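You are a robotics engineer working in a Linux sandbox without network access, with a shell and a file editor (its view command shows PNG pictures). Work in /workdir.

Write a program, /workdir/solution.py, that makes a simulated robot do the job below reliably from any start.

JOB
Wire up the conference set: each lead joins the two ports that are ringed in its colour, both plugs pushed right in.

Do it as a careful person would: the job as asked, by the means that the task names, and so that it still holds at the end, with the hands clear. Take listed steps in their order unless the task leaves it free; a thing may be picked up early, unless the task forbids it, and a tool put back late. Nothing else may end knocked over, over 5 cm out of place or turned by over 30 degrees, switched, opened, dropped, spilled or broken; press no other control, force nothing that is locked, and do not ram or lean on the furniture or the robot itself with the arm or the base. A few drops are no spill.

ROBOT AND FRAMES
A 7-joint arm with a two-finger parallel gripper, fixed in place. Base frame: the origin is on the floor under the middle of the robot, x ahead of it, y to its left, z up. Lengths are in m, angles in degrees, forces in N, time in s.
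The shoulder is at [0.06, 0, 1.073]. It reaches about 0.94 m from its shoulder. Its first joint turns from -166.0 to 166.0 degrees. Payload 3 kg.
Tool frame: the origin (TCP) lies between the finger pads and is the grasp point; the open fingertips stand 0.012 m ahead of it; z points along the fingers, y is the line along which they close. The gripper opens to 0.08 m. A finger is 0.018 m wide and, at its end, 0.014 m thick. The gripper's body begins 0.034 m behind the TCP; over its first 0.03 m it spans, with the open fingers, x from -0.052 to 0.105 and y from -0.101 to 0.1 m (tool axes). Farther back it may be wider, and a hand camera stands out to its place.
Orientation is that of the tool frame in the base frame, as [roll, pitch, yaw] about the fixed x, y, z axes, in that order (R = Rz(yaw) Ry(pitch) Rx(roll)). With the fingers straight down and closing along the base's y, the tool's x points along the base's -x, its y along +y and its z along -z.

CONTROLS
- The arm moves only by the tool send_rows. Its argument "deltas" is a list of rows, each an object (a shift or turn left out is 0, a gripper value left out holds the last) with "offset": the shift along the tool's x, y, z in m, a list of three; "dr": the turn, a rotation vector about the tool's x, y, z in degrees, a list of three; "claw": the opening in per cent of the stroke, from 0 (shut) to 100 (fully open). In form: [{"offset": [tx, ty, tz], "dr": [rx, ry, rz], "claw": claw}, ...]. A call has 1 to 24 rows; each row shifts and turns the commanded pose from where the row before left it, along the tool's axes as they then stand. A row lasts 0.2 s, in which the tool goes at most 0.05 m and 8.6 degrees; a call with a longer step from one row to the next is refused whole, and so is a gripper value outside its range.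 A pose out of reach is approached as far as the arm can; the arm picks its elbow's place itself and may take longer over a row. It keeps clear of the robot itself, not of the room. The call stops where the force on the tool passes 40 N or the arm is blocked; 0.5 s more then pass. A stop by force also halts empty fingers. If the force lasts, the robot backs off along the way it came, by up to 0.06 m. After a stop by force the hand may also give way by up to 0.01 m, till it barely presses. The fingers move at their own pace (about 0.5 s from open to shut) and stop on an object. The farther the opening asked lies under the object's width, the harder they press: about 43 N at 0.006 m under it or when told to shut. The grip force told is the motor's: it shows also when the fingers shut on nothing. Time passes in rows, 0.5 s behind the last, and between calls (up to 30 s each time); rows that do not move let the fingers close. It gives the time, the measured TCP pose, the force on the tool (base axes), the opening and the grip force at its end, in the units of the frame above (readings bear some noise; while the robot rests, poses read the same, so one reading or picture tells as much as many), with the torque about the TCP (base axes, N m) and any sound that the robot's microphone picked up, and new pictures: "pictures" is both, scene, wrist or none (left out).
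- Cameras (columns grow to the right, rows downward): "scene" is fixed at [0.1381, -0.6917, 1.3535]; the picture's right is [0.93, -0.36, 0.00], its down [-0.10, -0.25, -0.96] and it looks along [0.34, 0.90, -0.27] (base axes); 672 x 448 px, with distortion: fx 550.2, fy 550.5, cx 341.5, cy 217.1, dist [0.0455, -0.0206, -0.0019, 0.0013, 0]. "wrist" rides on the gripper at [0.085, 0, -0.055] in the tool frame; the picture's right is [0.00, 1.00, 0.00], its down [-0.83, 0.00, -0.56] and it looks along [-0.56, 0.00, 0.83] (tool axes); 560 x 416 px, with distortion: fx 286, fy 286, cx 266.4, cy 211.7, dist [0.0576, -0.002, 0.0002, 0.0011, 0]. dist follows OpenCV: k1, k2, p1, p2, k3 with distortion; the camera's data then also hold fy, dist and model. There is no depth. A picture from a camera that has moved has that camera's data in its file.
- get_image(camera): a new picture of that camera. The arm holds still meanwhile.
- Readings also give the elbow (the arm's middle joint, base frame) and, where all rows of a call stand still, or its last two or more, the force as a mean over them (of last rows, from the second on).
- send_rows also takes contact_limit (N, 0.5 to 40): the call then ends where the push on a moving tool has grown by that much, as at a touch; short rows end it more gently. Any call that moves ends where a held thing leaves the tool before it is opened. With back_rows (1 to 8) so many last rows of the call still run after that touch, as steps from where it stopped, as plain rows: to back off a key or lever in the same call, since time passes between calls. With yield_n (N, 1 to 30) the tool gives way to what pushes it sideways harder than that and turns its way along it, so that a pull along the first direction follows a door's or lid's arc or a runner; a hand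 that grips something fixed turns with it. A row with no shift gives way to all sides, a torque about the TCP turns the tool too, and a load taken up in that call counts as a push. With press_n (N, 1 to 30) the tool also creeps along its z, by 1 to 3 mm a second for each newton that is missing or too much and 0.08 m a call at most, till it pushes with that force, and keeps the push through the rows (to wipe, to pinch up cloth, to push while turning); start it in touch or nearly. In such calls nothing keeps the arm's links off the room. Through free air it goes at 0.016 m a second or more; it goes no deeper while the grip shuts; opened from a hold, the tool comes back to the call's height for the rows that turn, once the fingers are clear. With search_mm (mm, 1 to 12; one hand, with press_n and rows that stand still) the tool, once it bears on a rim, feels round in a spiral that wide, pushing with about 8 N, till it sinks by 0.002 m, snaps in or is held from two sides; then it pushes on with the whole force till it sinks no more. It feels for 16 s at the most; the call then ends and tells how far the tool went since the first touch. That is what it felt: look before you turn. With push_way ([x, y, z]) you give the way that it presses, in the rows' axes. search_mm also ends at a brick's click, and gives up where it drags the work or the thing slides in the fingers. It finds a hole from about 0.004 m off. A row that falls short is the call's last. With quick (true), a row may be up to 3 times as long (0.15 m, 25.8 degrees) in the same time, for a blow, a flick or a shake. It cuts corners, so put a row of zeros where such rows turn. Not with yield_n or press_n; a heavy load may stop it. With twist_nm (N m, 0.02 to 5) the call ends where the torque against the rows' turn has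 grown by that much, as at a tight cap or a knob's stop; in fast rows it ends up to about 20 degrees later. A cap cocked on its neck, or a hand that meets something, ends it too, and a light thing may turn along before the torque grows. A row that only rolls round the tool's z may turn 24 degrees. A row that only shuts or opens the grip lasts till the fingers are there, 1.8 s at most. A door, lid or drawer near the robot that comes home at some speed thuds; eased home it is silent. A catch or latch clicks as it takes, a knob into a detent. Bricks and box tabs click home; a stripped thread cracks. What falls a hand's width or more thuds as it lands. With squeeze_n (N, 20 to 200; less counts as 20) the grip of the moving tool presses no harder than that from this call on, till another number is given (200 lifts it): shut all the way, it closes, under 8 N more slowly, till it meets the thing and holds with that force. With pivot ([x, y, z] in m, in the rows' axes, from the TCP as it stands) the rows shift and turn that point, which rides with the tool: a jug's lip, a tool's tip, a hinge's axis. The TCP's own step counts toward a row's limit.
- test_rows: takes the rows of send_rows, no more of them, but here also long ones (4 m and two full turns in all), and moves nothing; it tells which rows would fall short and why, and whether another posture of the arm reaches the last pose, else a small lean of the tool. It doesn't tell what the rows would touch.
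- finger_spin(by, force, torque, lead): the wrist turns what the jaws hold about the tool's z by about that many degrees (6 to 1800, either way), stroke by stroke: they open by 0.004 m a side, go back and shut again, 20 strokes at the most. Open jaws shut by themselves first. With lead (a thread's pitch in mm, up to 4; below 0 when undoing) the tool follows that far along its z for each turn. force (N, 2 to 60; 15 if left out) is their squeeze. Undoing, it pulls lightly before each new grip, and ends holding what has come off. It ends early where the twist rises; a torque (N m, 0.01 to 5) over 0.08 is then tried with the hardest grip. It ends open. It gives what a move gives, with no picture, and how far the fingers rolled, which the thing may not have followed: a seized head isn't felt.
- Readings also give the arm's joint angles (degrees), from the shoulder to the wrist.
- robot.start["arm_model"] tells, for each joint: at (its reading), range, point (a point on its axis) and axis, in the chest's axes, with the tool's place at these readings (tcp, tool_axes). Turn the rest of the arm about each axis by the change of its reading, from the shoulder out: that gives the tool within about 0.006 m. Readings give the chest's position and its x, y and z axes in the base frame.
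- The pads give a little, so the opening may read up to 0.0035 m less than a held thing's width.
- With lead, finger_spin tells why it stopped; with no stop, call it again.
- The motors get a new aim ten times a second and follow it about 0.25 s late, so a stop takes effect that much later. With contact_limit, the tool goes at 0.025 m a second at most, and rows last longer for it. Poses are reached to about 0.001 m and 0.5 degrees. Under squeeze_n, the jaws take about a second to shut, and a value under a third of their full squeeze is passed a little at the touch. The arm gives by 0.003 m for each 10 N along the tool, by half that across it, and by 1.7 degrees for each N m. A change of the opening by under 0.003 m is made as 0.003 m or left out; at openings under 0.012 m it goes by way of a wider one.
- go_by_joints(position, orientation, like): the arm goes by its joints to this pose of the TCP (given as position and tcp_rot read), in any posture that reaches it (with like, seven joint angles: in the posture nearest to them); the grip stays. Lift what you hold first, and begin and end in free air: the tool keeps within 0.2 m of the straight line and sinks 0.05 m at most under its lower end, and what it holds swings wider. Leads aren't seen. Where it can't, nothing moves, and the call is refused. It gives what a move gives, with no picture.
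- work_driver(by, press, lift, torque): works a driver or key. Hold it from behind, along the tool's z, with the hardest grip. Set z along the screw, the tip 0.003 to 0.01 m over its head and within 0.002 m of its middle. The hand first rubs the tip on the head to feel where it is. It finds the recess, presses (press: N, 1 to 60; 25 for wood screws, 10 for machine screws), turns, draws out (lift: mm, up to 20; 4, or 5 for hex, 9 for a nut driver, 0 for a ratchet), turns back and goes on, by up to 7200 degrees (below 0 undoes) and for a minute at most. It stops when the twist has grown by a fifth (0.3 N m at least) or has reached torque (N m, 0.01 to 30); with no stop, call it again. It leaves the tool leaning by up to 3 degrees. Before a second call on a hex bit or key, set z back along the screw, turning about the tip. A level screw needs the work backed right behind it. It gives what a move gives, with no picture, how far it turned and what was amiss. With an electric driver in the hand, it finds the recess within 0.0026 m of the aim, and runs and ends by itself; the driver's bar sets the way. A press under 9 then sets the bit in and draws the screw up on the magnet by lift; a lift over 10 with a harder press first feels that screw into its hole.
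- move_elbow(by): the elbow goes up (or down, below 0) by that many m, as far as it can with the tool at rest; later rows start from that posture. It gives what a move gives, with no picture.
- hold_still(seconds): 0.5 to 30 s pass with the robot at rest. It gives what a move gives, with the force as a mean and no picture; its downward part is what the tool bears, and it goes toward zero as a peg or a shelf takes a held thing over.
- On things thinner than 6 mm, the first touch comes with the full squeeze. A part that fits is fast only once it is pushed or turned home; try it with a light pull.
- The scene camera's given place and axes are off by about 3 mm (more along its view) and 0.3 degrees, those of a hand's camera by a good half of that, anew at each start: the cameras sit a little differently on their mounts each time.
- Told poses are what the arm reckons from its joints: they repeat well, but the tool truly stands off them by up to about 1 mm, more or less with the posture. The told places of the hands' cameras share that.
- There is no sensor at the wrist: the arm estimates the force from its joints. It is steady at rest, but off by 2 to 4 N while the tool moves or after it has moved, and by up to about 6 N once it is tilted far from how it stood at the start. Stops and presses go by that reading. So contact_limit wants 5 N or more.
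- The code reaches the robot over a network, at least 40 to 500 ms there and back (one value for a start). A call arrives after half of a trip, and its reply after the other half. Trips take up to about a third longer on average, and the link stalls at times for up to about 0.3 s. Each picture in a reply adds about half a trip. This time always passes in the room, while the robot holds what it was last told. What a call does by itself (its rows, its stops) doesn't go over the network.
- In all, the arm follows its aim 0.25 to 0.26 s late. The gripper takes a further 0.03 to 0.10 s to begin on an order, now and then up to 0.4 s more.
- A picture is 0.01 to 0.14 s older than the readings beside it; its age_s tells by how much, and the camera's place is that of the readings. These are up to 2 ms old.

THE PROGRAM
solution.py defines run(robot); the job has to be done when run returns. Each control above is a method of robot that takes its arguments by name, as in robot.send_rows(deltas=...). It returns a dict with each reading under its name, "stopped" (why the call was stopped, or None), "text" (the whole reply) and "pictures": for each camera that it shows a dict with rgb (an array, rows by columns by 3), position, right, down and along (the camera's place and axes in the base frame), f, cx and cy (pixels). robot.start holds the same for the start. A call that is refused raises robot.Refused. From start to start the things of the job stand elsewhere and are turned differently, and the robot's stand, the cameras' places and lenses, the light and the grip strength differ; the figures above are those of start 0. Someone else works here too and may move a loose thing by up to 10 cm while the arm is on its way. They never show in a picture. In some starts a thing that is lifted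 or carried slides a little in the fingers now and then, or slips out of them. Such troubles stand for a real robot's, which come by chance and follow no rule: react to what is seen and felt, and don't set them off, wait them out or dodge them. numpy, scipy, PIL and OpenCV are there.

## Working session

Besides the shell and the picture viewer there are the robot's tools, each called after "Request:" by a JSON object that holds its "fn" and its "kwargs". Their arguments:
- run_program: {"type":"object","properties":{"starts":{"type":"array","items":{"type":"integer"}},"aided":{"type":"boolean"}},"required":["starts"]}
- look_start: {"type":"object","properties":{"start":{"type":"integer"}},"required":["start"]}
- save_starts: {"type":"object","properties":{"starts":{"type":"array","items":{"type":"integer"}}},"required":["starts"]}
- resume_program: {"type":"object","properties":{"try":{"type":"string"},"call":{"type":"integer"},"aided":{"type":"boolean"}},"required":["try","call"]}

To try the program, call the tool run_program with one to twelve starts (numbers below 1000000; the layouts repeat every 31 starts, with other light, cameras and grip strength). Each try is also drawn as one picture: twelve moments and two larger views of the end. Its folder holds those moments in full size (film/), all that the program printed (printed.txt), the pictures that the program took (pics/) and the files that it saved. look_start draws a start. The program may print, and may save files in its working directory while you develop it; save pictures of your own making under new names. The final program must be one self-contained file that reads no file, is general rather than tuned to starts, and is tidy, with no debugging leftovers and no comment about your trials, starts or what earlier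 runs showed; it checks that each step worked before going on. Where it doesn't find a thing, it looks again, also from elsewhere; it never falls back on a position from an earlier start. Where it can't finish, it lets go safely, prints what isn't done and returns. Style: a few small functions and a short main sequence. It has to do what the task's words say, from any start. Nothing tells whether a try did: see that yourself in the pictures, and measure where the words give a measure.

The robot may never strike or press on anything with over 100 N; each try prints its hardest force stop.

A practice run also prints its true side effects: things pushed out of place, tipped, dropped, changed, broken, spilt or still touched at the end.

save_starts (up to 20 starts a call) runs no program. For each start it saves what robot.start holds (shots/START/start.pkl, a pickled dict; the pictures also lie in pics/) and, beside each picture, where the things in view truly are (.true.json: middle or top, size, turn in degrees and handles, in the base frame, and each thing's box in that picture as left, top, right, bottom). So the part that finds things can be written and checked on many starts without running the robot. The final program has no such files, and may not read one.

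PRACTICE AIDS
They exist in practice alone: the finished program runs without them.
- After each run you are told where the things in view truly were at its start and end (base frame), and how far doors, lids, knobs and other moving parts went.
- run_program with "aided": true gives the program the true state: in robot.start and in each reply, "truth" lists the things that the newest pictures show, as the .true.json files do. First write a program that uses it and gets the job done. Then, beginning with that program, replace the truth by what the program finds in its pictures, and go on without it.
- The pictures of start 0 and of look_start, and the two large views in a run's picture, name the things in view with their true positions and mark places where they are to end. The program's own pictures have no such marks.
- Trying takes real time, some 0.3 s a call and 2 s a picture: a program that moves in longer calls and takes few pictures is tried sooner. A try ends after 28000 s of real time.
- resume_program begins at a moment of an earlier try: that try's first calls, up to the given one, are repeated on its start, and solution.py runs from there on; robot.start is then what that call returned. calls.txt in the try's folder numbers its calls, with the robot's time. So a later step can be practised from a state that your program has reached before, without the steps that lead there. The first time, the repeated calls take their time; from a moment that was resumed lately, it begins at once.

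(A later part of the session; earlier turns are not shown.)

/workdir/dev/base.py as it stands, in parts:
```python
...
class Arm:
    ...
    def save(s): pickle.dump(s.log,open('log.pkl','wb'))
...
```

Request:
{"fn": "run_program", "kwargs": {"starts": [346805,32908,451227,676243,766746,779031,660962,164729,84943,163623,44667,632445]}}

```text
start 346805: the program ran to its end; ended at 933 s after 467 calls; force stops 0; side effects: none; picture: runs/027_start346805/film.png
truly, at the start (base frame, m): green lead middle [0.251, 0.353, 0.928]; green plug middle [0.094, 0.514, 0.932], turned 44.0 degrees; green plug middle [0.409, 0.193, 0.932], turned -136.0 degrees; blue lead middle [0.638, -0.013, 0.929]; blue plug middle [0.471, 0.102, 0.932], turned 56.0 degrees; blue plug middle [0.806, -0.125, 0.932], turned -120.0 degrees; red lead middle [0.266, 0.394, 0.929]; red plug middle [0.133, 0.531, 0.932], turned 44.0 degrees; red plug middle [0.398, 0.258, 0.932], turned -136.0 degrees; yellow lead middle [0.63, 0.011, 0.929]; yellow plug middle [0.485, 0.195, 0.932], turned 38.0 degrees; yellow plug middle [0.773, -0.174, 0.932], turned -142.0 degrees; purple lead middle [0.548, 0.142, 0.928]; purple plug middle [0.375, 0.339, 0.932], turned 41.0 degrees; purple plug middle [0.721, -0.055, 0.932], turned -141.0 degrees; white cupboard right key middle [0.471, 0.028, 0.856], turned to 0.0 degrees (shut 0.0, open 90.0)
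truly, at the end (base frame, m): green lead middle [0.329, 0.315, 0.949]; blue lead middle [0.547, 0.078, 0.951]; blue plug middle [0.547, 0.222, 0.974], turned -49.0 degrees; blue plug middle [0.68, 0.072, 0.973], turned -48.0 degrees; red lead middle [0.391, 0.262, 0.952]; red plug middle [0.517, 0.26, 0.974], turned -49.0 degrees; yellow lead middle [0.593, 0.025, 0.95]; yellow plug middle [0.581, 0.187, 0.974], turned -49.0 degrees; yellow plug middle [0.761, -0.017, 0.973], turned -49.0 degrees; purple lead middle [0.642, -0.04, 0.945]; purple plug middle [0.611, 0.15, 0.974], turned -49.0 degrees; purple plug middle [0.839, -0.107, 0.974], turned -49.0 degrees; white cupboard right key middle [0.471, 0.028, 0.856], turned to 0.0 degrees (shut 0.0, open 90.0)
truly, parts that move: white cupboard right key turns from 0 (shut) to 90 (open) degrees: 0 at the start, 0 to 0 on the way, 0 at the end

start 32908: the program ran to its end; ended at 877 s after 458 calls; force stops 0; side effects: none; picture: runs/027_start32908/film.png
truly, at the start (base frame, m): green lead middle [0.319, 0.417, 0.928]; green plug middle [0.165, 0.581, 0.932], turned 43.0 degrees; green plug middle [0.473, 0.252, 0.932], turned -137.0 degrees; blue lead middle [0.681, 0.028, 0.929]; blue plug middle [0.55, 0.183, 0.932], turned 40.0 degrees; blue plug middle [0.812, -0.126, 0.932], turned -140.0 degrees; red lead middle [0.383, 0.458, 0.929]; red plug middle [0.264, 0.606, 0.932], turned 40.0 degrees; red plug middle [0.509, 0.315, 0.932], turned -138.0 degrees; yellow lead middle [0.732, 0.061, 0.928]; yellow plug middle [0.571, 0.231, 0.932], turned 44.0 degrees; yellow plug middle [0.894, -0.109, 0.932], turned -136.0 degrees; purple lead middle [0.59, 0.253, 0.928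]; purple plug middle [0.417, 0.451, 0.932], turned 40.0 degrees; purple plug middle [0.764, 0.056, 0.932], turned -139.0 degrees
truly, at the end (base frame, m): green lead middle [0.4, 0.385, 0.949]; green plug middle [0.401, 0.542, 0.974], turned -49.0 degrees; green plug middle [0.556, 0.366, 0.974], turned -49.0 degrees; blue lead middle [0.61, 0.155, 0.952]; blue plug middle [0.618, 0.293, 0.974], turned -48.0 degrees; blue plug middle [0.75, 0.143, 0.974], turned -50.0 degrees; red lead middle [0.461, 0.334, 0.952]; red plug middle [0.484, 0.448, 0.974], turned -48.0 degrees; red plug middle [0.588, 0.33, 0.974], turned -49.0 degrees; yellow lead middle [0.665, 0.089, 0.946]; yellow plug middle [0.651, 0.258, 0.974], turned -48.0 degrees; yellow plug middle [0.831, 0.054, 0.974], turned -49.0 degrees; purple lead middle [0.718, 0.024, 0.944]; purple plug middle [0.682, 0.221, 0.974], turned -49.0 degrees; purple plug middle [0.908, -0.038, 0.973], turned -50.0 degrees; white cupboard right key middle [0.541, 0.099, 0.856], turned to 0.0 degrees (shut 0.0, open 90.0)
truly, parts that move: white cupboard right key turns from 0 (shut) to 90 (open) degrees: 0 at the start, 0 to 0 on the way, 0 at the end

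start 451227: the program ran to its end; ended at 908 s after 434 calls; force stops 0; side effects: none; picture: runs/027_start451227/film.png
truly, at the start (base frame, m): green lead middle [0.348, 0.453, 0.928]; green plug middle [0.213, 0.632, 0.932], turned 37.0 degrees; green plug middle [0.484, 0.273, 0.932], turned -143.0 degrees; blue lead middle [0.687, 0.062, 0.929]; blue plug middle [0.56, 0.219, 0.932], turned 39.0 degrees; blue plug middle [0.814, -0.096, 0.932], turned -141.0 degrees; red lead middle [0.348, 0.589, 0.929]; red plug middle [0.241, 0.746, 0.932], turned 34.0 degrees; red plug middle [0.455, 0.432, 0.932], turned -146.0 degrees; yellow lead middle [0.729, 0.136, 0.928]; yellow plug middle [0.557, 0.295, 0.932], turned 47.0 degrees; yellow plug middle [0.902, -0.023, 0.932], turned -133.0 degrees; purple lead middle [0.563, 0.369, 0.928]; purple plug middle [0.389, 0.565, 0.932], turned 42.0 degrees; purple plug middle [0.738, 0.173, 0.932], turned -138.0 degrees
truly, at the end (base frame, m): green lead middle [0.4, 0.456, 0.949]; green plug middle [0.401, 0.612, 0.974], turned -49.0 degrees; green plug middle [0.556, 0.437, 0.974], turned -49.0 degrees; blue lead middle [0.612, 0.225, 0.953]; blue plug middle [0.618, 0.363, 0.974], turned -48.0 degrees; blue plug middle [0.751, 0.213, 0.974], turned -49.0 degrees; red lead middle [0.461, 0.405, 0.952]; red plug middle [0.484, 0.519, 0.974], turned -49.0 degrees; red plug middle [0.588, 0.401, 0.974], turned -48.0 degrees; yellow lead middle [0.664, 0.16, 0.946]; yellow plug middle [0.651, 0.329, 0.974], turned -48.0 degrees; yellow plug middle [0.831, 0.125, 0.973], turned -49.0 degrees; purple lead middle [0.717, 0.096, 0.944]; purple plug middle [0.682, 0.292, 0.974], turned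 -49.0 degrees; purple plug middle [0.909, 0.034, 0.974], turned -49.0 degrees; white cupboard right key middle [0.541, 0.17, 0.856], turned to 0.0 degrees (shut 0.0, open 90.0)
truly, parts that move: white cupboard right key turns from 0 (shut) to 90 (open) degrees: 0 at the start, 0 to 0 on the way, 0 at the end

start 676243: the program ran to its end; ended at 805 s after 422 calls; force stops 0; side effects: none; picture: runs/027_start676243/film.png
truly, at the start (base frame, m): green lead middle [0.341, 0.462, 0.928]; green plug middle [0.197, 0.635, 0.932], turned 40.0 degrees; green plug middle [0.486, 0.29, 0.932], turned -140.0 degrees; blue lead middle [0.701, 0.064, 0.929]; blue plug middle [0.568, 0.217, 0.932], turned 41.0 degrees; blue plug middle [0.834, -0.088, 0.932], turned -139.0 degrees; red lead middle [0.347, 0.541, 0.929]; red plug middle [0.24, 0.699, 0.932], turned 34.0 degrees; red plug middle [0.454, 0.384, 0.932], turned -146.0 degrees; yellow lead middle [0.712, 0.174, 0.928]; yellow plug middle [0.554, 0.347, 0.932], turned 43.0 degrees; yellow plug middle [0.875, 0.005, 0.932], turned -137.0 degrees; purple lead middle [0.557, 0.395, 0.928]; purple plug middle [0.392, 0.599, 0.932], turned 39.0 degrees; purple plug middle [0.723, 0.191, 0.932], turned -139.0 degrees
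truly, at the end (base frame, m): green lead middle [0.4, 0.456, 0.949]; green plug middle [0.401, 0.613, 0.974], turned -49.0 degrees; green plug middle [0.556, 0.437, 0.974], turned -49.0 degrees; blue lead middle [0.611, 0.225, 0.952]; blue plug middle [0.618, 0.363, 0.974], turned -48.0 degrees; blue plug middle [0.751, 0.213, 0.974], turned -49.0 degrees; red lead middle [0.461, 0.404, 0.952]; red plug middle [0.484, 0.519, 0.974], turned -49.0 degrees; red plug middle [0.588, 0.401, 0.974], turned -49.0 degrees; yellow lead middle [0.665, 0.16, 0.946]; yellow plug middle [0.651, 0.329, 0.974], turned -49.0 degrees; yellow plug middle [0.831, 0.125, 0.974], turned -49.0 degrees; purple lead middle [0.716, 0.096, 0.944]; purple plug middle [0.682, 0.292, 0.974], turned -48.0 degrees; purple plug middle [0.909, 0.034, 0.973], turned -49.0 degrees; white cupboard right key middle [0.541, 0.17, 0.856], turned to 0.0 degrees (shut 0.0, open 90.0)
truly, parts that move: white cupboard right key turns from 0 (shut) to 90 (open) degrees: 0 at the start, 0 to 0 on the way, 0 at the end

start 766746: the program ran to its end; ended at 751 s after 409 calls; force stops 0; side effects: none; picture: runs/027_start766746/film.png
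truly, at the start (base frame, m): green lead middle [0.281, 0.514, 0.928]; green plug middle [0.126, 0.677, 0.932], turned 44.0 degrees; green plug middle [0.437, 0.352, 0.932], turned -136.0 degrees; blue lead middle [0.657, 0.117, 0.929]; blue plug middle [0.522, 0.268, 0.932], turned 42.0 degrees; blue plug middle [0.791, -0.035, 0.932], turned -138.0 degrees; red lead middle [0.307, 0.587, 0.929]; red plug middle [0.177, 0.725, 0.932], turned 44.0 degrees; red plug middle [0.438, 0.449, 0.932], turned -137.0 degrees; yellow lead middle [0.67, 0.178, 0.928]; yellow plug middle [0.521, 0.359, 0.932], turned 40.0 degrees; yellow plug middle [0.82, -0.003, 0.932], turned -140.0 degrees; purple lead middle [0.481, 0.477, 0.928]; purple plug middle [0.308, 0.675, 0.932], turned 41.0 degrees; purple plug middle [0.654, 0.279, 0.932], turned -139.0 degrees
truly, at the end (base frame, m): green lead middle [0.365, 0.491, 0.949]; green plug middle [0.366, 0.648, 0.974], turned -49.0 degrees; green plug middle [0.521, 0.472, 0.974], turned -49.0 degrees; blue lead middle [0.576, 0.26, 0.953]; blue plug middle [0.581, 0.398, 0.974], turned -48.0 degrees; blue plug middle [0.715, 0.249, 0.974], turned -49.0 degrees; red lead middle [0.429, 0.435, 0.951]; red plug middle [0.449, 0.554, 0.974], turned -49.0 degrees; red plug middle [0.553, 0.436, 0.974], turned -48.0 degrees; yellow lead middle [0.629, 0.195, 0.946]; yellow plug middle [0.616, 0.364, 0.974], turned -48.0 degrees; yellow plug middle [0.796, 0.16, 0.973], turned -49.0 degrees; purple lead middle [0.68, 0.132, 0.944]; purple plug middle [0.646, 0.327, 0.974], turned -48.0 degrees; purple plug middle [0.874, 0.069, 0.974], turned -49.0 degrees; white cupboard right key middle [0.506, 0.205, 0.856], turned to 0.0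 degrees (shut 0.0, open 90.0)
truly, parts that move: white cupboard right key turns from 0 (shut) to 90 (open) degrees: 0 at the start, 0 to 0 on the way, 0 at the end

start 779031: the program ran to its end; ended at 910 s after 438 calls; force stops 0; side effects: none; picture: runs/027_start779031/film.png
truly, at the start (base frame, m): green lead middle [0.38, 0.438, 0.928]; green plug middle [0.273, 0.636, 0.932], turned 29.0 degrees; green plug middle [0.488, 0.24, 0.932], turned -151.0 degrees; blue lead middle [0.736, -0.039, 0.929]; blue plug middle [0.606, 0.117, 0.932], turned 40.0 degrees; blue plug middle [0.865, -0.195, 0.932], turned -140.0 degrees; red lead middle [0.426, 0.473, 0.929]; red plug middle [0.337, 0.641, 0.932], turned 28.0 degrees; red plug middle [0.515, 0.305, 0.932], turned -152.0 degrees; yellow lead middle [0.76, 0.041, 0.93]; yellow plug middle [0.594, 0.204, 0.932], turned 43.0 degrees; yellow plug middle [0.916, -0.132, 0.932], turned -136.0 degrees; purple lead middle [0.656, 0.193, 0.929]; purple plug middle [0.481, 0.388, 0.932], turned 39.0 degrees; purple plug middle [0.819, -0.011, 0.935], turned -141.0 degrees
truly, at the end (base frame, m): green lead middle [0.435, 0.35, 0.948]; blue lead middle [0.647, 0.119, 0.952]; blue plug middle [0.786, 0.107, 0.974], turned -49.0 degrees; red lead middle [0.497, 0.299, 0.951]; yellow lead middle [0.701, 0.051, 0.947]; yellow plug middle [0.867, 0.019, 0.974], turned -49.0 degrees; purple lead middle [0.753, -0.011, 0.945]; purple plug middle [0.717, 0.185, 0.974], turned -48.0 degrees; purple plug middle [0.944, -0.072, 0.974], turned -50.0 degrees; white cupboard right key middle [0.577, 0.064, 0.856], turned to 0.0 degrees (shut 0.0, open 90.0)
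truly, parts that move: white cupboard right key turns from 0 (shut) to 90 (open) degrees: 0 at the start, 0 to 0 on the way, 0 at the end

start 660962: the program ran to its end; ended at 808 s after 410 calls; force stops 0; side effects: none; picture: runs/027_start660962/film.png
truly, at the start (base frame, m): green lead middle [0.351, 0.387, 0.928]; green plug middle [0.211, 0.563, 0.932], turned 39.0 degrees; green plug middle [0.491, 0.21, 0.932], turned -142.0 degrees; blue lead middle [0.739, -0.036, 0.929]; blue plug middle [0.602, 0.112, 0.932], turned 43.0 degrees; blue plug middle [0.877, -0.185, 0.932], turned -137.0 degrees; red lead middle [0.384, 0.413, 0.929]; red plug middle [0.269, 0.565, 0.932], turned 37.0 degrees; red plug middle [0.499, 0.262, 0.932], turned -143.0 degrees; yellow lead middle [0.75, 0.075, 0.928]; yellow plug middle [0.575, 0.231, 0.932], turned 49.0 degrees; yellow plug middle [0.923, -0.083, 0.932], turned -132.0 degrees; purple lead middle [0.561, 0.272, 0.929]; purple plug middle [0.377, 0.46, 0.932], turned 43.0 degrees; purple plug middle [0.739, 0.078, 0.933], turned -140.0 degrees; white cupboard right key middle [0.577, 0.064, 0.856], turned to 0.0 degrees (shut 0.0, open 90.0)
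truly, at the end (base frame, m): green lead middle [0.435, 0.35, 0.949]; green plug middle [0.437, 0.506, 0.974], turned -49.0 degrees; green plug middle [0.592, 0.331, 0.974], turned -49.0 degrees; blue lead middle [0.647, 0.119, 0.953]; blue plug middle [0.654, 0.257, 0.974], turned -49.0 degrees; blue plug middle [0.786, 0.107, 0.974], turned -49.0 degrees; red lead middle [0.497, 0.298, 0.952]; red plug middle [0.52, 0.413, 0.974], turned -49.0 degrees; red plug middle [0.624, 0.295, 0.974], turned -49.0 degrees; yellow lead middle [0.702, 0.051, 0.946]; yellow plug middle [0.687, 0.223, 0.974], turned -49.0 degrees; yellow plug middle [0.867, 0.019, 0.974], turned -49.0 degrees; purple lead middle [0.751, -0.01, 0.945]; purple plug middle [0.717, 0.185, 0.974], turned -49.0 degrees; purple plug middle [0.945, -0.072, 0.974], turned -49.0 degrees; white cupboard right key middle [0.577, 0.064, 0.856], turned to 0.0 degrees (shut 0.0, open 90.0)
truly, parts that move: white cupboard right key turns from 0 (shut) to 90 (open) degrees: 0 at the start, 0 to 0 on the way, 0 at the end

start 164729: the program ran to its end; ended at 808 s after 418 calls; force stops 0; side effects: none; picture: runs/027_start164729/film.png
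truly, at the start (base frame, m): green lead middle [0.284, 0.46, 0.928]; green plug middle [0.13, 0.623, 0.932], turned 43.0 degrees; green plug middle [0.439, 0.296, 0.932], turned -137.0 degrees; blue lead middle [0.656, 0.034, 0.929]; blue plug middle [0.516, 0.18, 0.932], turned 44.0 degrees; blue plug middle [0.796, -0.112, 0.932], turned -136.0 degrees; red lead middle [0.332, 0.549, 0.929]; red plug middle [0.196, 0.682, 0.932], turned 45.0 degrees; red plug middle [0.466, 0.415, 0.932], turned -136.0 degrees; yellow lead middle [0.707, 0.111, 0.928]; yellow plug middle [0.539, 0.274, 0.932], turned 46.0 degrees; yellow plug middle [0.875, -0.052, 0.932], turned -134.0 degrees; purple lead middle [0.553, 0.279, 0.929]; purple plug middle [0.383, 0.478, 0.932], turned 43.0 degrees; purple plug middle [0.695, 0.059, 0.932], turned -153.0 degrees; white cupboard right key middle [0.506, 0.134, 0.856], turned to 0.0 degrees (shut 0.0, open 90.0)
truly, at the end (base frame, m): green lead middle [0.364, 0.421, 0.948]; green plug middle [0.366, 0.577, 0.974], turned -49.0 degrees; green plug middle [0.521, 0.402, 0.974], turned -49.0 degrees; blue lead middle [0.576, 0.189, 0.953]; blue plug middle [0.583, 0.328, 0.974], turned -48.0 degrees; blue plug middle [0.715, 0.178, 0.974], turned -49.0 degrees; red lead middle [0.426, 0.369, 0.952]; red plug middle [0.449, 0.483, 0.974], turned -49.0 degrees; red plug middle [0.553, 0.366, 0.974], turned -49.0 degrees; yellow lead middle [0.63, 0.123, 0.947]; yellow plug middle [0.616, 0.293, 0.974], turned -49.0 degrees; yellow plug middle [0.796, 0.089, 0.975], turned -49.0 degrees; purple lead middle [0.68, 0.061, 0.946]; purple plug middle [0.646, 0.256, 0.974], turned -48.0 degrees; purple plug middle [0.874, -0.002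, 0.974], turned -49.0 degrees; white cupboard right key middle [0.506, 0.134, 0.856], turned to 0.0 degrees (shut 0.0, open 90.0)
truly, parts that move: white cupboard right key turns from 0 (shut) to 90 (open) degrees: 0 at the start, 0 to 0 on the way, 0 at the end

start 84943: the program ran to its end; ended at 803 s after 409 calls; force stops 0; side effects: none; picture: runs/027_start84943/film.png
truly, at the start (base frame, m): green lead middle [0.358, 0.377, 0.928]; green plug middle [0.215, 0.551, 0.932], turned 39.0 degrees; green plug middle [0.501, 0.203, 0.932], turned -141.0 degrees; blue lead middle [0.729, -0.029, 0.929]; blue plug middle [0.598, 0.125, 0.932], turned 40.0 degrees; blue plug middle [0.861, -0.183, 0.932], turned -140.0 degrees; red lead middle [0.372, 0.483, 0.929]; red plug middle [0.253, 0.631, 0.932], turned 38.0 degrees; red plug middle [0.487, 0.332, 0.932], turned -141.0 degrees; yellow lead middle [0.765, 0.024, 0.928]; yellow plug middle [0.599, 0.189, 0.932], turned 45.0 degrees; yellow plug middle [0.931, -0.141, 0.932], turned -135.0 degrees; purple lead middle [0.57, 0.263, 0.929]; purple plug middle [0.372, 0.431, 0.933], turned 63.0 degrees; purple plug middle [0.746, 0.069, 0.932], turned -138.0 degrees; white cupboard right key middle [0.577, 0.064, 0.856], turned to 0.0 degrees (shut 0.0, open 90.0)
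truly, at the end (base frame, m): green lead middle [0.435, 0.35, 0.949]; green plug middle [0.437, 0.506, 0.974], turned -49.0 degrees; green plug middle [0.592, 0.331, 0.974], turned -49.0 degrees; blue lead middle [0.646, 0.118, 0.954]; blue plug middle [0.653, 0.256, 0.974], turned -48.0 degrees; blue plug middle [0.786, 0.107, 0.974], turned -49.0 degrees; red lead middle [0.497, 0.298, 0.952]; red plug middle [0.52, 0.413, 0.974], turned -48.0 degrees; red plug middle [0.623, 0.295, 0.974], turned -49.0 degrees; yellow lead middle [0.7, 0.053, 0.947]; yellow plug middle [0.687, 0.223, 0.974], turned -49.0 degrees; yellow plug middle [0.867, 0.019, 0.974], turned -49.0 degrees; purple lead middle [0.748, -0.007, 0.944]; purple plug middle [0.717, 0.186, 0.974], turned -48.0 degrees; purple plug middle [0.943, -0.073, 0.973], turned -51.0 degrees; white cupboard right key middle [0.577, 0.064, 0.856], turned to 0.0 degrees (shut 0.0, open 90.0)
truly, parts that move: white cupboard right key turns from 0 (shut) to 90 (open) degrees: 0 at the start, 0 to 0 on the way, 0 at the end

start 163623: the program ran to its end; ended at 884 s after 467 calls; force stops 0; side effects: none; picture: runs/027_start163623/film.png
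truly, at the start (base frame, m): green lead middle [0.432, 0.384, 0.929]; green plug middle [0.317, 0.577, 0.932], turned 33.0 degrees; green plug middle [0.552, 0.195, 0.932], turned -139.0 degrees; blue lead middle [0.721, -0.024, 0.929]; blue plug middle [0.581, 0.123, 0.932], turned 44.0 degrees; blue plug middle [0.861, -0.17, 0.932], turned -136.0 degrees; red lead middle [0.388, 0.437, 0.93]; red plug middle [0.254, 0.571, 0.932], turned 42.0 degrees; red plug middle [0.529, 0.308, 0.932], turned -134.0 degrees; yellow lead middle [0.691, 0.141, 0.928]; yellow plug middle [0.56, 0.335, 0.932], turned 34.0 degrees; yellow plug middle [0.822, -0.054, 0.932], turned -146.0 degrees; purple lead middle [0.556, 0.233, 0.929]; purple plug middle [0.369, 0.412, 0.932], turned 35.0 degrees; purple plug middle [0.755, 0.063, 0.933], turned -130.0 degrees; white cupboard right key middle [0.577, 0.064, 0.856], turned to 0.0 degrees (shut 0.0, open 90.0)
truly, at the end (base frame, m): green lead middle [0.435, 0.349, 0.949]; green plug middle [0.436, 0.506, 0.974], turned -49.0 degrees; green plug middle [0.592, 0.331, 0.974], turned -49.0 degrees; blue lead middle [0.646, 0.119, 0.954]; blue plug middle [0.653, 0.258, 0.974], turned -49.0 degrees; blue plug middle [0.786, 0.108, 0.974], turned -49.0 degrees; red lead middle [0.497, 0.298, 0.951]; red plug middle [0.52, 0.413, 0.974], turned -49.0 degrees; red plug middle [0.623, 0.295, 0.974], turned -49.0 degrees; yellow lead middle [0.698, 0.064, 0.946]; yellow plug middle [0.687, 0.223, 0.974], turned -49.0 degrees; yellow plug middle [0.867, 0.019, 0.974], turned -49.0 degrees; purple lead middle [0.747, -0.007, 0.945]; purple plug middle [0.717, 0.185, 0.974], turned -48.0 degrees; purple plug middle [0.944, -0.072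, 0.974], turned -50.0 degrees; white cupboard right key middle [0.577, 0.064, 0.856], turned to 0.0 degrees (shut 0.0, open 90.0)
truly, parts that move: white cupboard right key turns from 0 (shut) to 90 (open) degrees: 0 at the start, 0 to 0 on the way, 0 at the end

start 44667: the program ran to its end; ended at 807 s after 400 calls; force stops 0; side effects: none; picture: runs/027_start44667/film.png
truly, at the start (base frame, m): green lead middle [0.281, 0.522, 0.928]; green plug middle [0.129, 0.688, 0.932], turned 42.0 degrees; green plug middle [0.433, 0.355, 0.932], turned -138.0 degrees; blue lead middle [0.665, 0.091, 0.929]; blue plug middle [0.534, 0.246, 0.932], turned 40.0 degrees; blue plug middle [0.796, -0.063, 0.932], turned -140.0 degrees; red lead middle [0.303, 0.589, 0.929]; red plug middle [0.202, 0.75, 0.932], turned 32.0 degrees; red plug middle [0.404, 0.428, 0.932], turned -148.0 degrees; yellow lead middle [0.696, 0.156, 0.928]; yellow plug middle [0.53, 0.321, 0.932], turned 45.0 degrees; yellow plug middle [0.863, -0.009, 0.932], turned -135.0 degrees; purple lead middle [0.591, 0.325, 0.928]; purple plug middle [0.419, 0.524, 0.932], turned 41.0 degrees; purple plug middle [0.762, 0.126, 0.932], turned -139.0 degrees; white cupboard right key middle [0.506, 0.205, 0.856], turned to 0.0 degrees (shut 0.0, open 90.0)
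truly, at the end (base frame, m): green lead middle [0.365, 0.491, 0.949]; green plug middle [0.366, 0.648, 0.974], turned -49.0 degrees; green plug middle [0.521, 0.472, 0.974], turned -49.0 degrees; blue lead middle [0.576, 0.261, 0.952]; blue plug middle [0.583, 0.399, 0.974], turned -48.0 degrees; blue plug middle [0.715, 0.249, 0.974], turned -49.0 degrees; red lead middle [0.429, 0.435, 0.951]; red plug middle [0.449, 0.554, 0.974], turned -49.0 degrees; red plug middle [0.553, 0.436, 0.974], turned -49.0 degrees; yellow lead middle [0.629, 0.196, 0.947]; yellow plug middle [0.616, 0.364, 0.974], turned -48.0 degrees; yellow plug middle [0.796, 0.16, 0.974], turned -49.0 degrees; purple lead middle [0.68, 0.131, 0.944]; purple plug middle [0.646, 0.327, 0.974], turned -48.0 degrees; purple plug middle [0.874, 0.069, 0.973], turned -49.0 degrees; white cupboard right key middle [0.506, 0.205, 0.856], turned to 0.0 degrees (shut 0.0, open 90.0)
truly, parts that move: white cupboard right key turns from 0 (shut) to 90 (open) degrees: 0 at the start, 0 to 0 on the way, 0 at the end

start 632445: the program ran to its end; ended at 946 s after 442 calls; force stops 1, the hardest at 42 N; side effects: none; picture: runs/027_start632445/film.png
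truly, at the start (base frame, m): green lead middle [0.331, 0.419, 0.928]; green plug middle [0.183, 0.588, 0.932], turned 41.0 degrees; green plug middle [0.479, 0.25, 0.932], turned -139.0 degrees; blue lead middle [0.693, 0.0, 0.929]; blue plug middle [0.561, 0.153, 0.932], turned 41.0 degrees; blue plug middle [0.824, -0.154, 0.932], turned -139.0 degrees; red lead middle [0.386, 0.459, 0.929]; red plug middle [0.278, 0.615, 0.932], turned 35.0 degrees; red plug middle [0.495, 0.303, 0.932], turned -145.0 degrees; yellow lead middle [0.718, 0.084, 0.928]; yellow plug middle [0.557, 0.253, 0.932], turned 44.0 degrees; yellow plug middle [0.881, -0.085, 0.932], turned -136.0 degrees; purple lead middle [0.611, 0.262, 0.928]; purple plug middle [0.435, 0.457, 0.932], turned 42.0 degrees; purple plug middle [0.787, 0.066, 0.932], turned -138.0 degrees; white cupboard right key middle [0.541, 0.099, 0.856], turned to 0.0 degrees (shut 0.0, open 90.0)
truly, at the end (base frame, m): green lead middle [0.4, 0.385, 0.948]; green plug middle [0.401, 0.542, 0.974], turned -49.0 degrees; green plug middle [0.556, 0.366, 0.974], turned -49.0 degrees; blue lead middle [0.612, 0.155, 0.952]; blue plug middle [0.618, 0.293, 0.974], turned -48.0 degrees; blue plug middle [0.751, 0.143, 0.974], turned -49.0 degrees; red lead middle [0.461, 0.335, 0.952]; red plug middle [0.484, 0.448, 0.974], turned -49.0 degrees; red plug middle [0.588, 0.33, 0.974], turned -49.0 degrees; yellow lead middle [0.665, 0.089, 0.947]; yellow plug middle [0.651, 0.258, 0.974], turned -48.0 degrees; yellow plug middle [0.831, 0.054, 0.974], turned -49.0 degrees; purple lead middle [0.716, 0.025, 0.944]; purple plug middle [0.682, 0.221, 0.973], turned -48.0 degrees; purple plug middle [0.909, -0.037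, 0.974], turned -49.0 degrees; white cupboard right key middle [0.541, 0.099, 0.856], turned to 0.0 degrees (shut 0.0, open 90.0)
truly, parts that move: white cupboard right key turns from 0 (shut) to 90 (open) degrees: 0 at the start, 0 to 0 on the way, 0 at the end
```

```bash
cd /workdir; for d in runs/027_*; do echo "$d printed: $(wc -c < $d/printed.txt) $(cat $d/printed.txt | head -3)"; done; ls runs/027_start346805 runs/027_start346805/film; ls runs/027_start346805/pics | tail -24; tail -n 8 runs/027_start346805/calls.txt | cut -c1-250
```

```text
runs/027_start163623 printed: 0 
runs/027_start164729 printed: 0 
runs/027_start32908 printed: 0 
runs/027_start346805 printed: 0 
runs/027_start44667 printed: 0 
runs/027_start451227 printed: 0 
runs/027_start632445 printed: 0 
runs/027_start660962 printed: 0 
runs/027_start676243 printed: 0 
runs/027_start766746 printed: 0 
runs/027_start779031 printed: 0 
runs/027_start84943 printed: 0 
runs/027_start346805:
calls.txt
film
film.png
pics
printed.txt
solution.py

runs/027_start346805/film:
00_0s.png
01_38s.png
02_61s.png
03_98s.png
04_140s.png
05_214s.png
06_270s.png
07_391s.png
08_546s.png
09_732s.png
10_814s.png
11_933s.png
485_wrist.json
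485_wrist.png
490_wrist.json
490_wrist.png
501_wrist.json
501_wrist.png
503_wrist.json
503_wrist.png
505_wrist.json
505_wrist.png
507_wrist.json
507_wrist.png
509_wrist.json
509_wrist.png
511_wrist.json
511_wrist.png
513_wrist.json
513_wrist.png
515_wrist.json
515_wrist.png
517_wrist.json
517_wrist.png
519_wrist.json
519_wrist.png
450 924.8 s get_image
451 926.6 s send_rows
452 926.8 s get_image
453 928.5 s send_rows
454 928.8 s get_image
455 930.8 s send_rows
456 931.1 s get_image
457 933.1 s send_rows
```

View /workdir/runs/027_start779031/film.png

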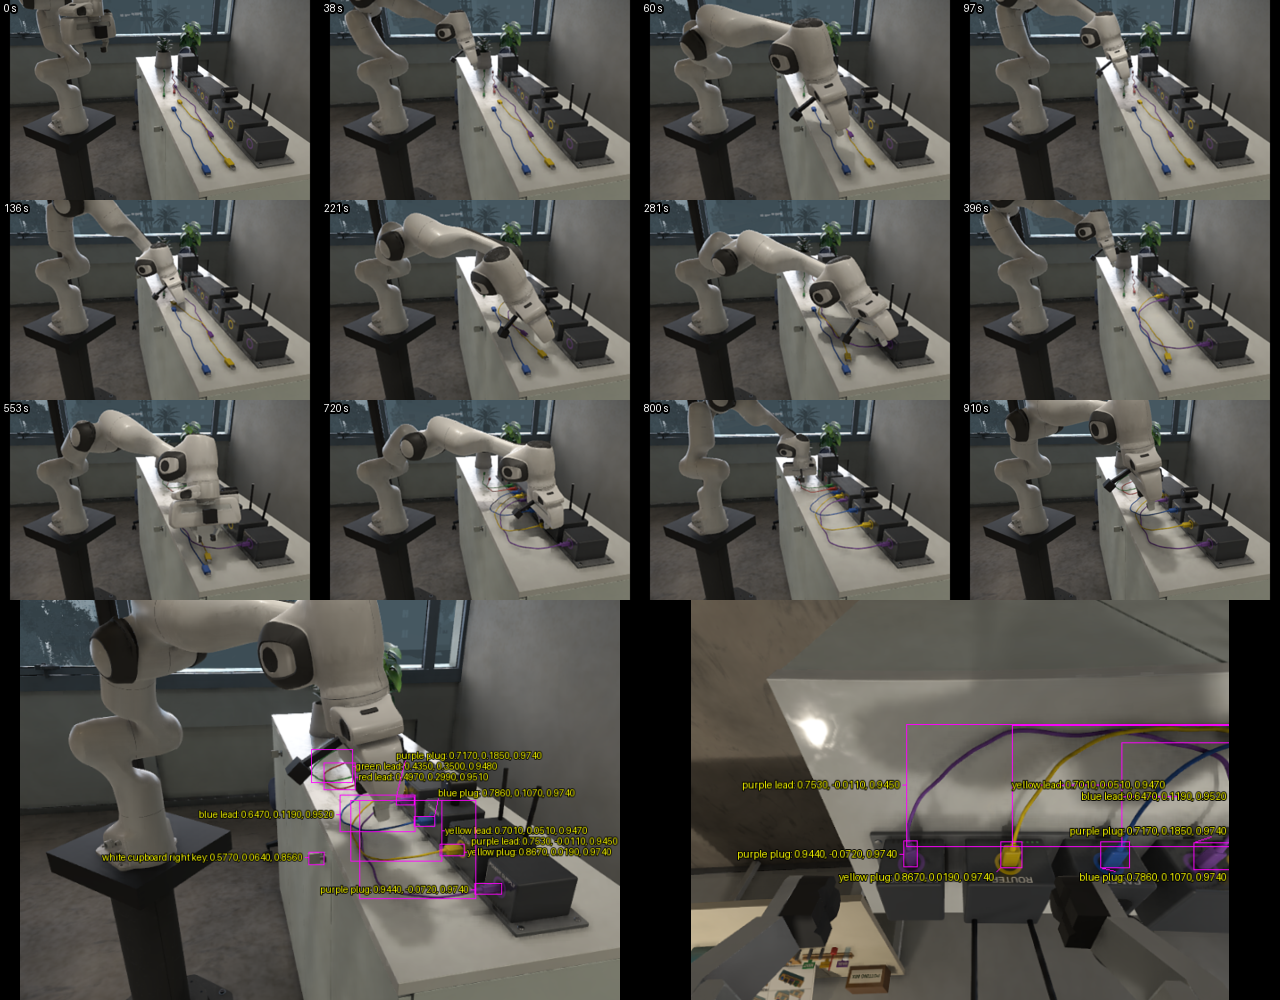

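```bash
cd /workdir; cat > dev/last10.py <<'E'
import sys,glob,numpy as np
from PIL import Image
rows=[]
for d in sys.argv[1:]:
    f=sorted(glob.glob(f'runs/{d}/pics/*_wrist.png'),key=lambda s:int(s.split('/')[-1].split('_')[0]))[-10:]
    t=[np.array(Image.open(x).convert('RGB').crop((140,90,400,300))) for x in f]
    rows+= [np.hstack(t[:5]),np.hstack(t[5:])]
Image.fromarray(np.vstack(rows)).save('viz/last10.png')
E
python dev/last10.py 027_start779031 027_start346805
```

```text
(no output)
```

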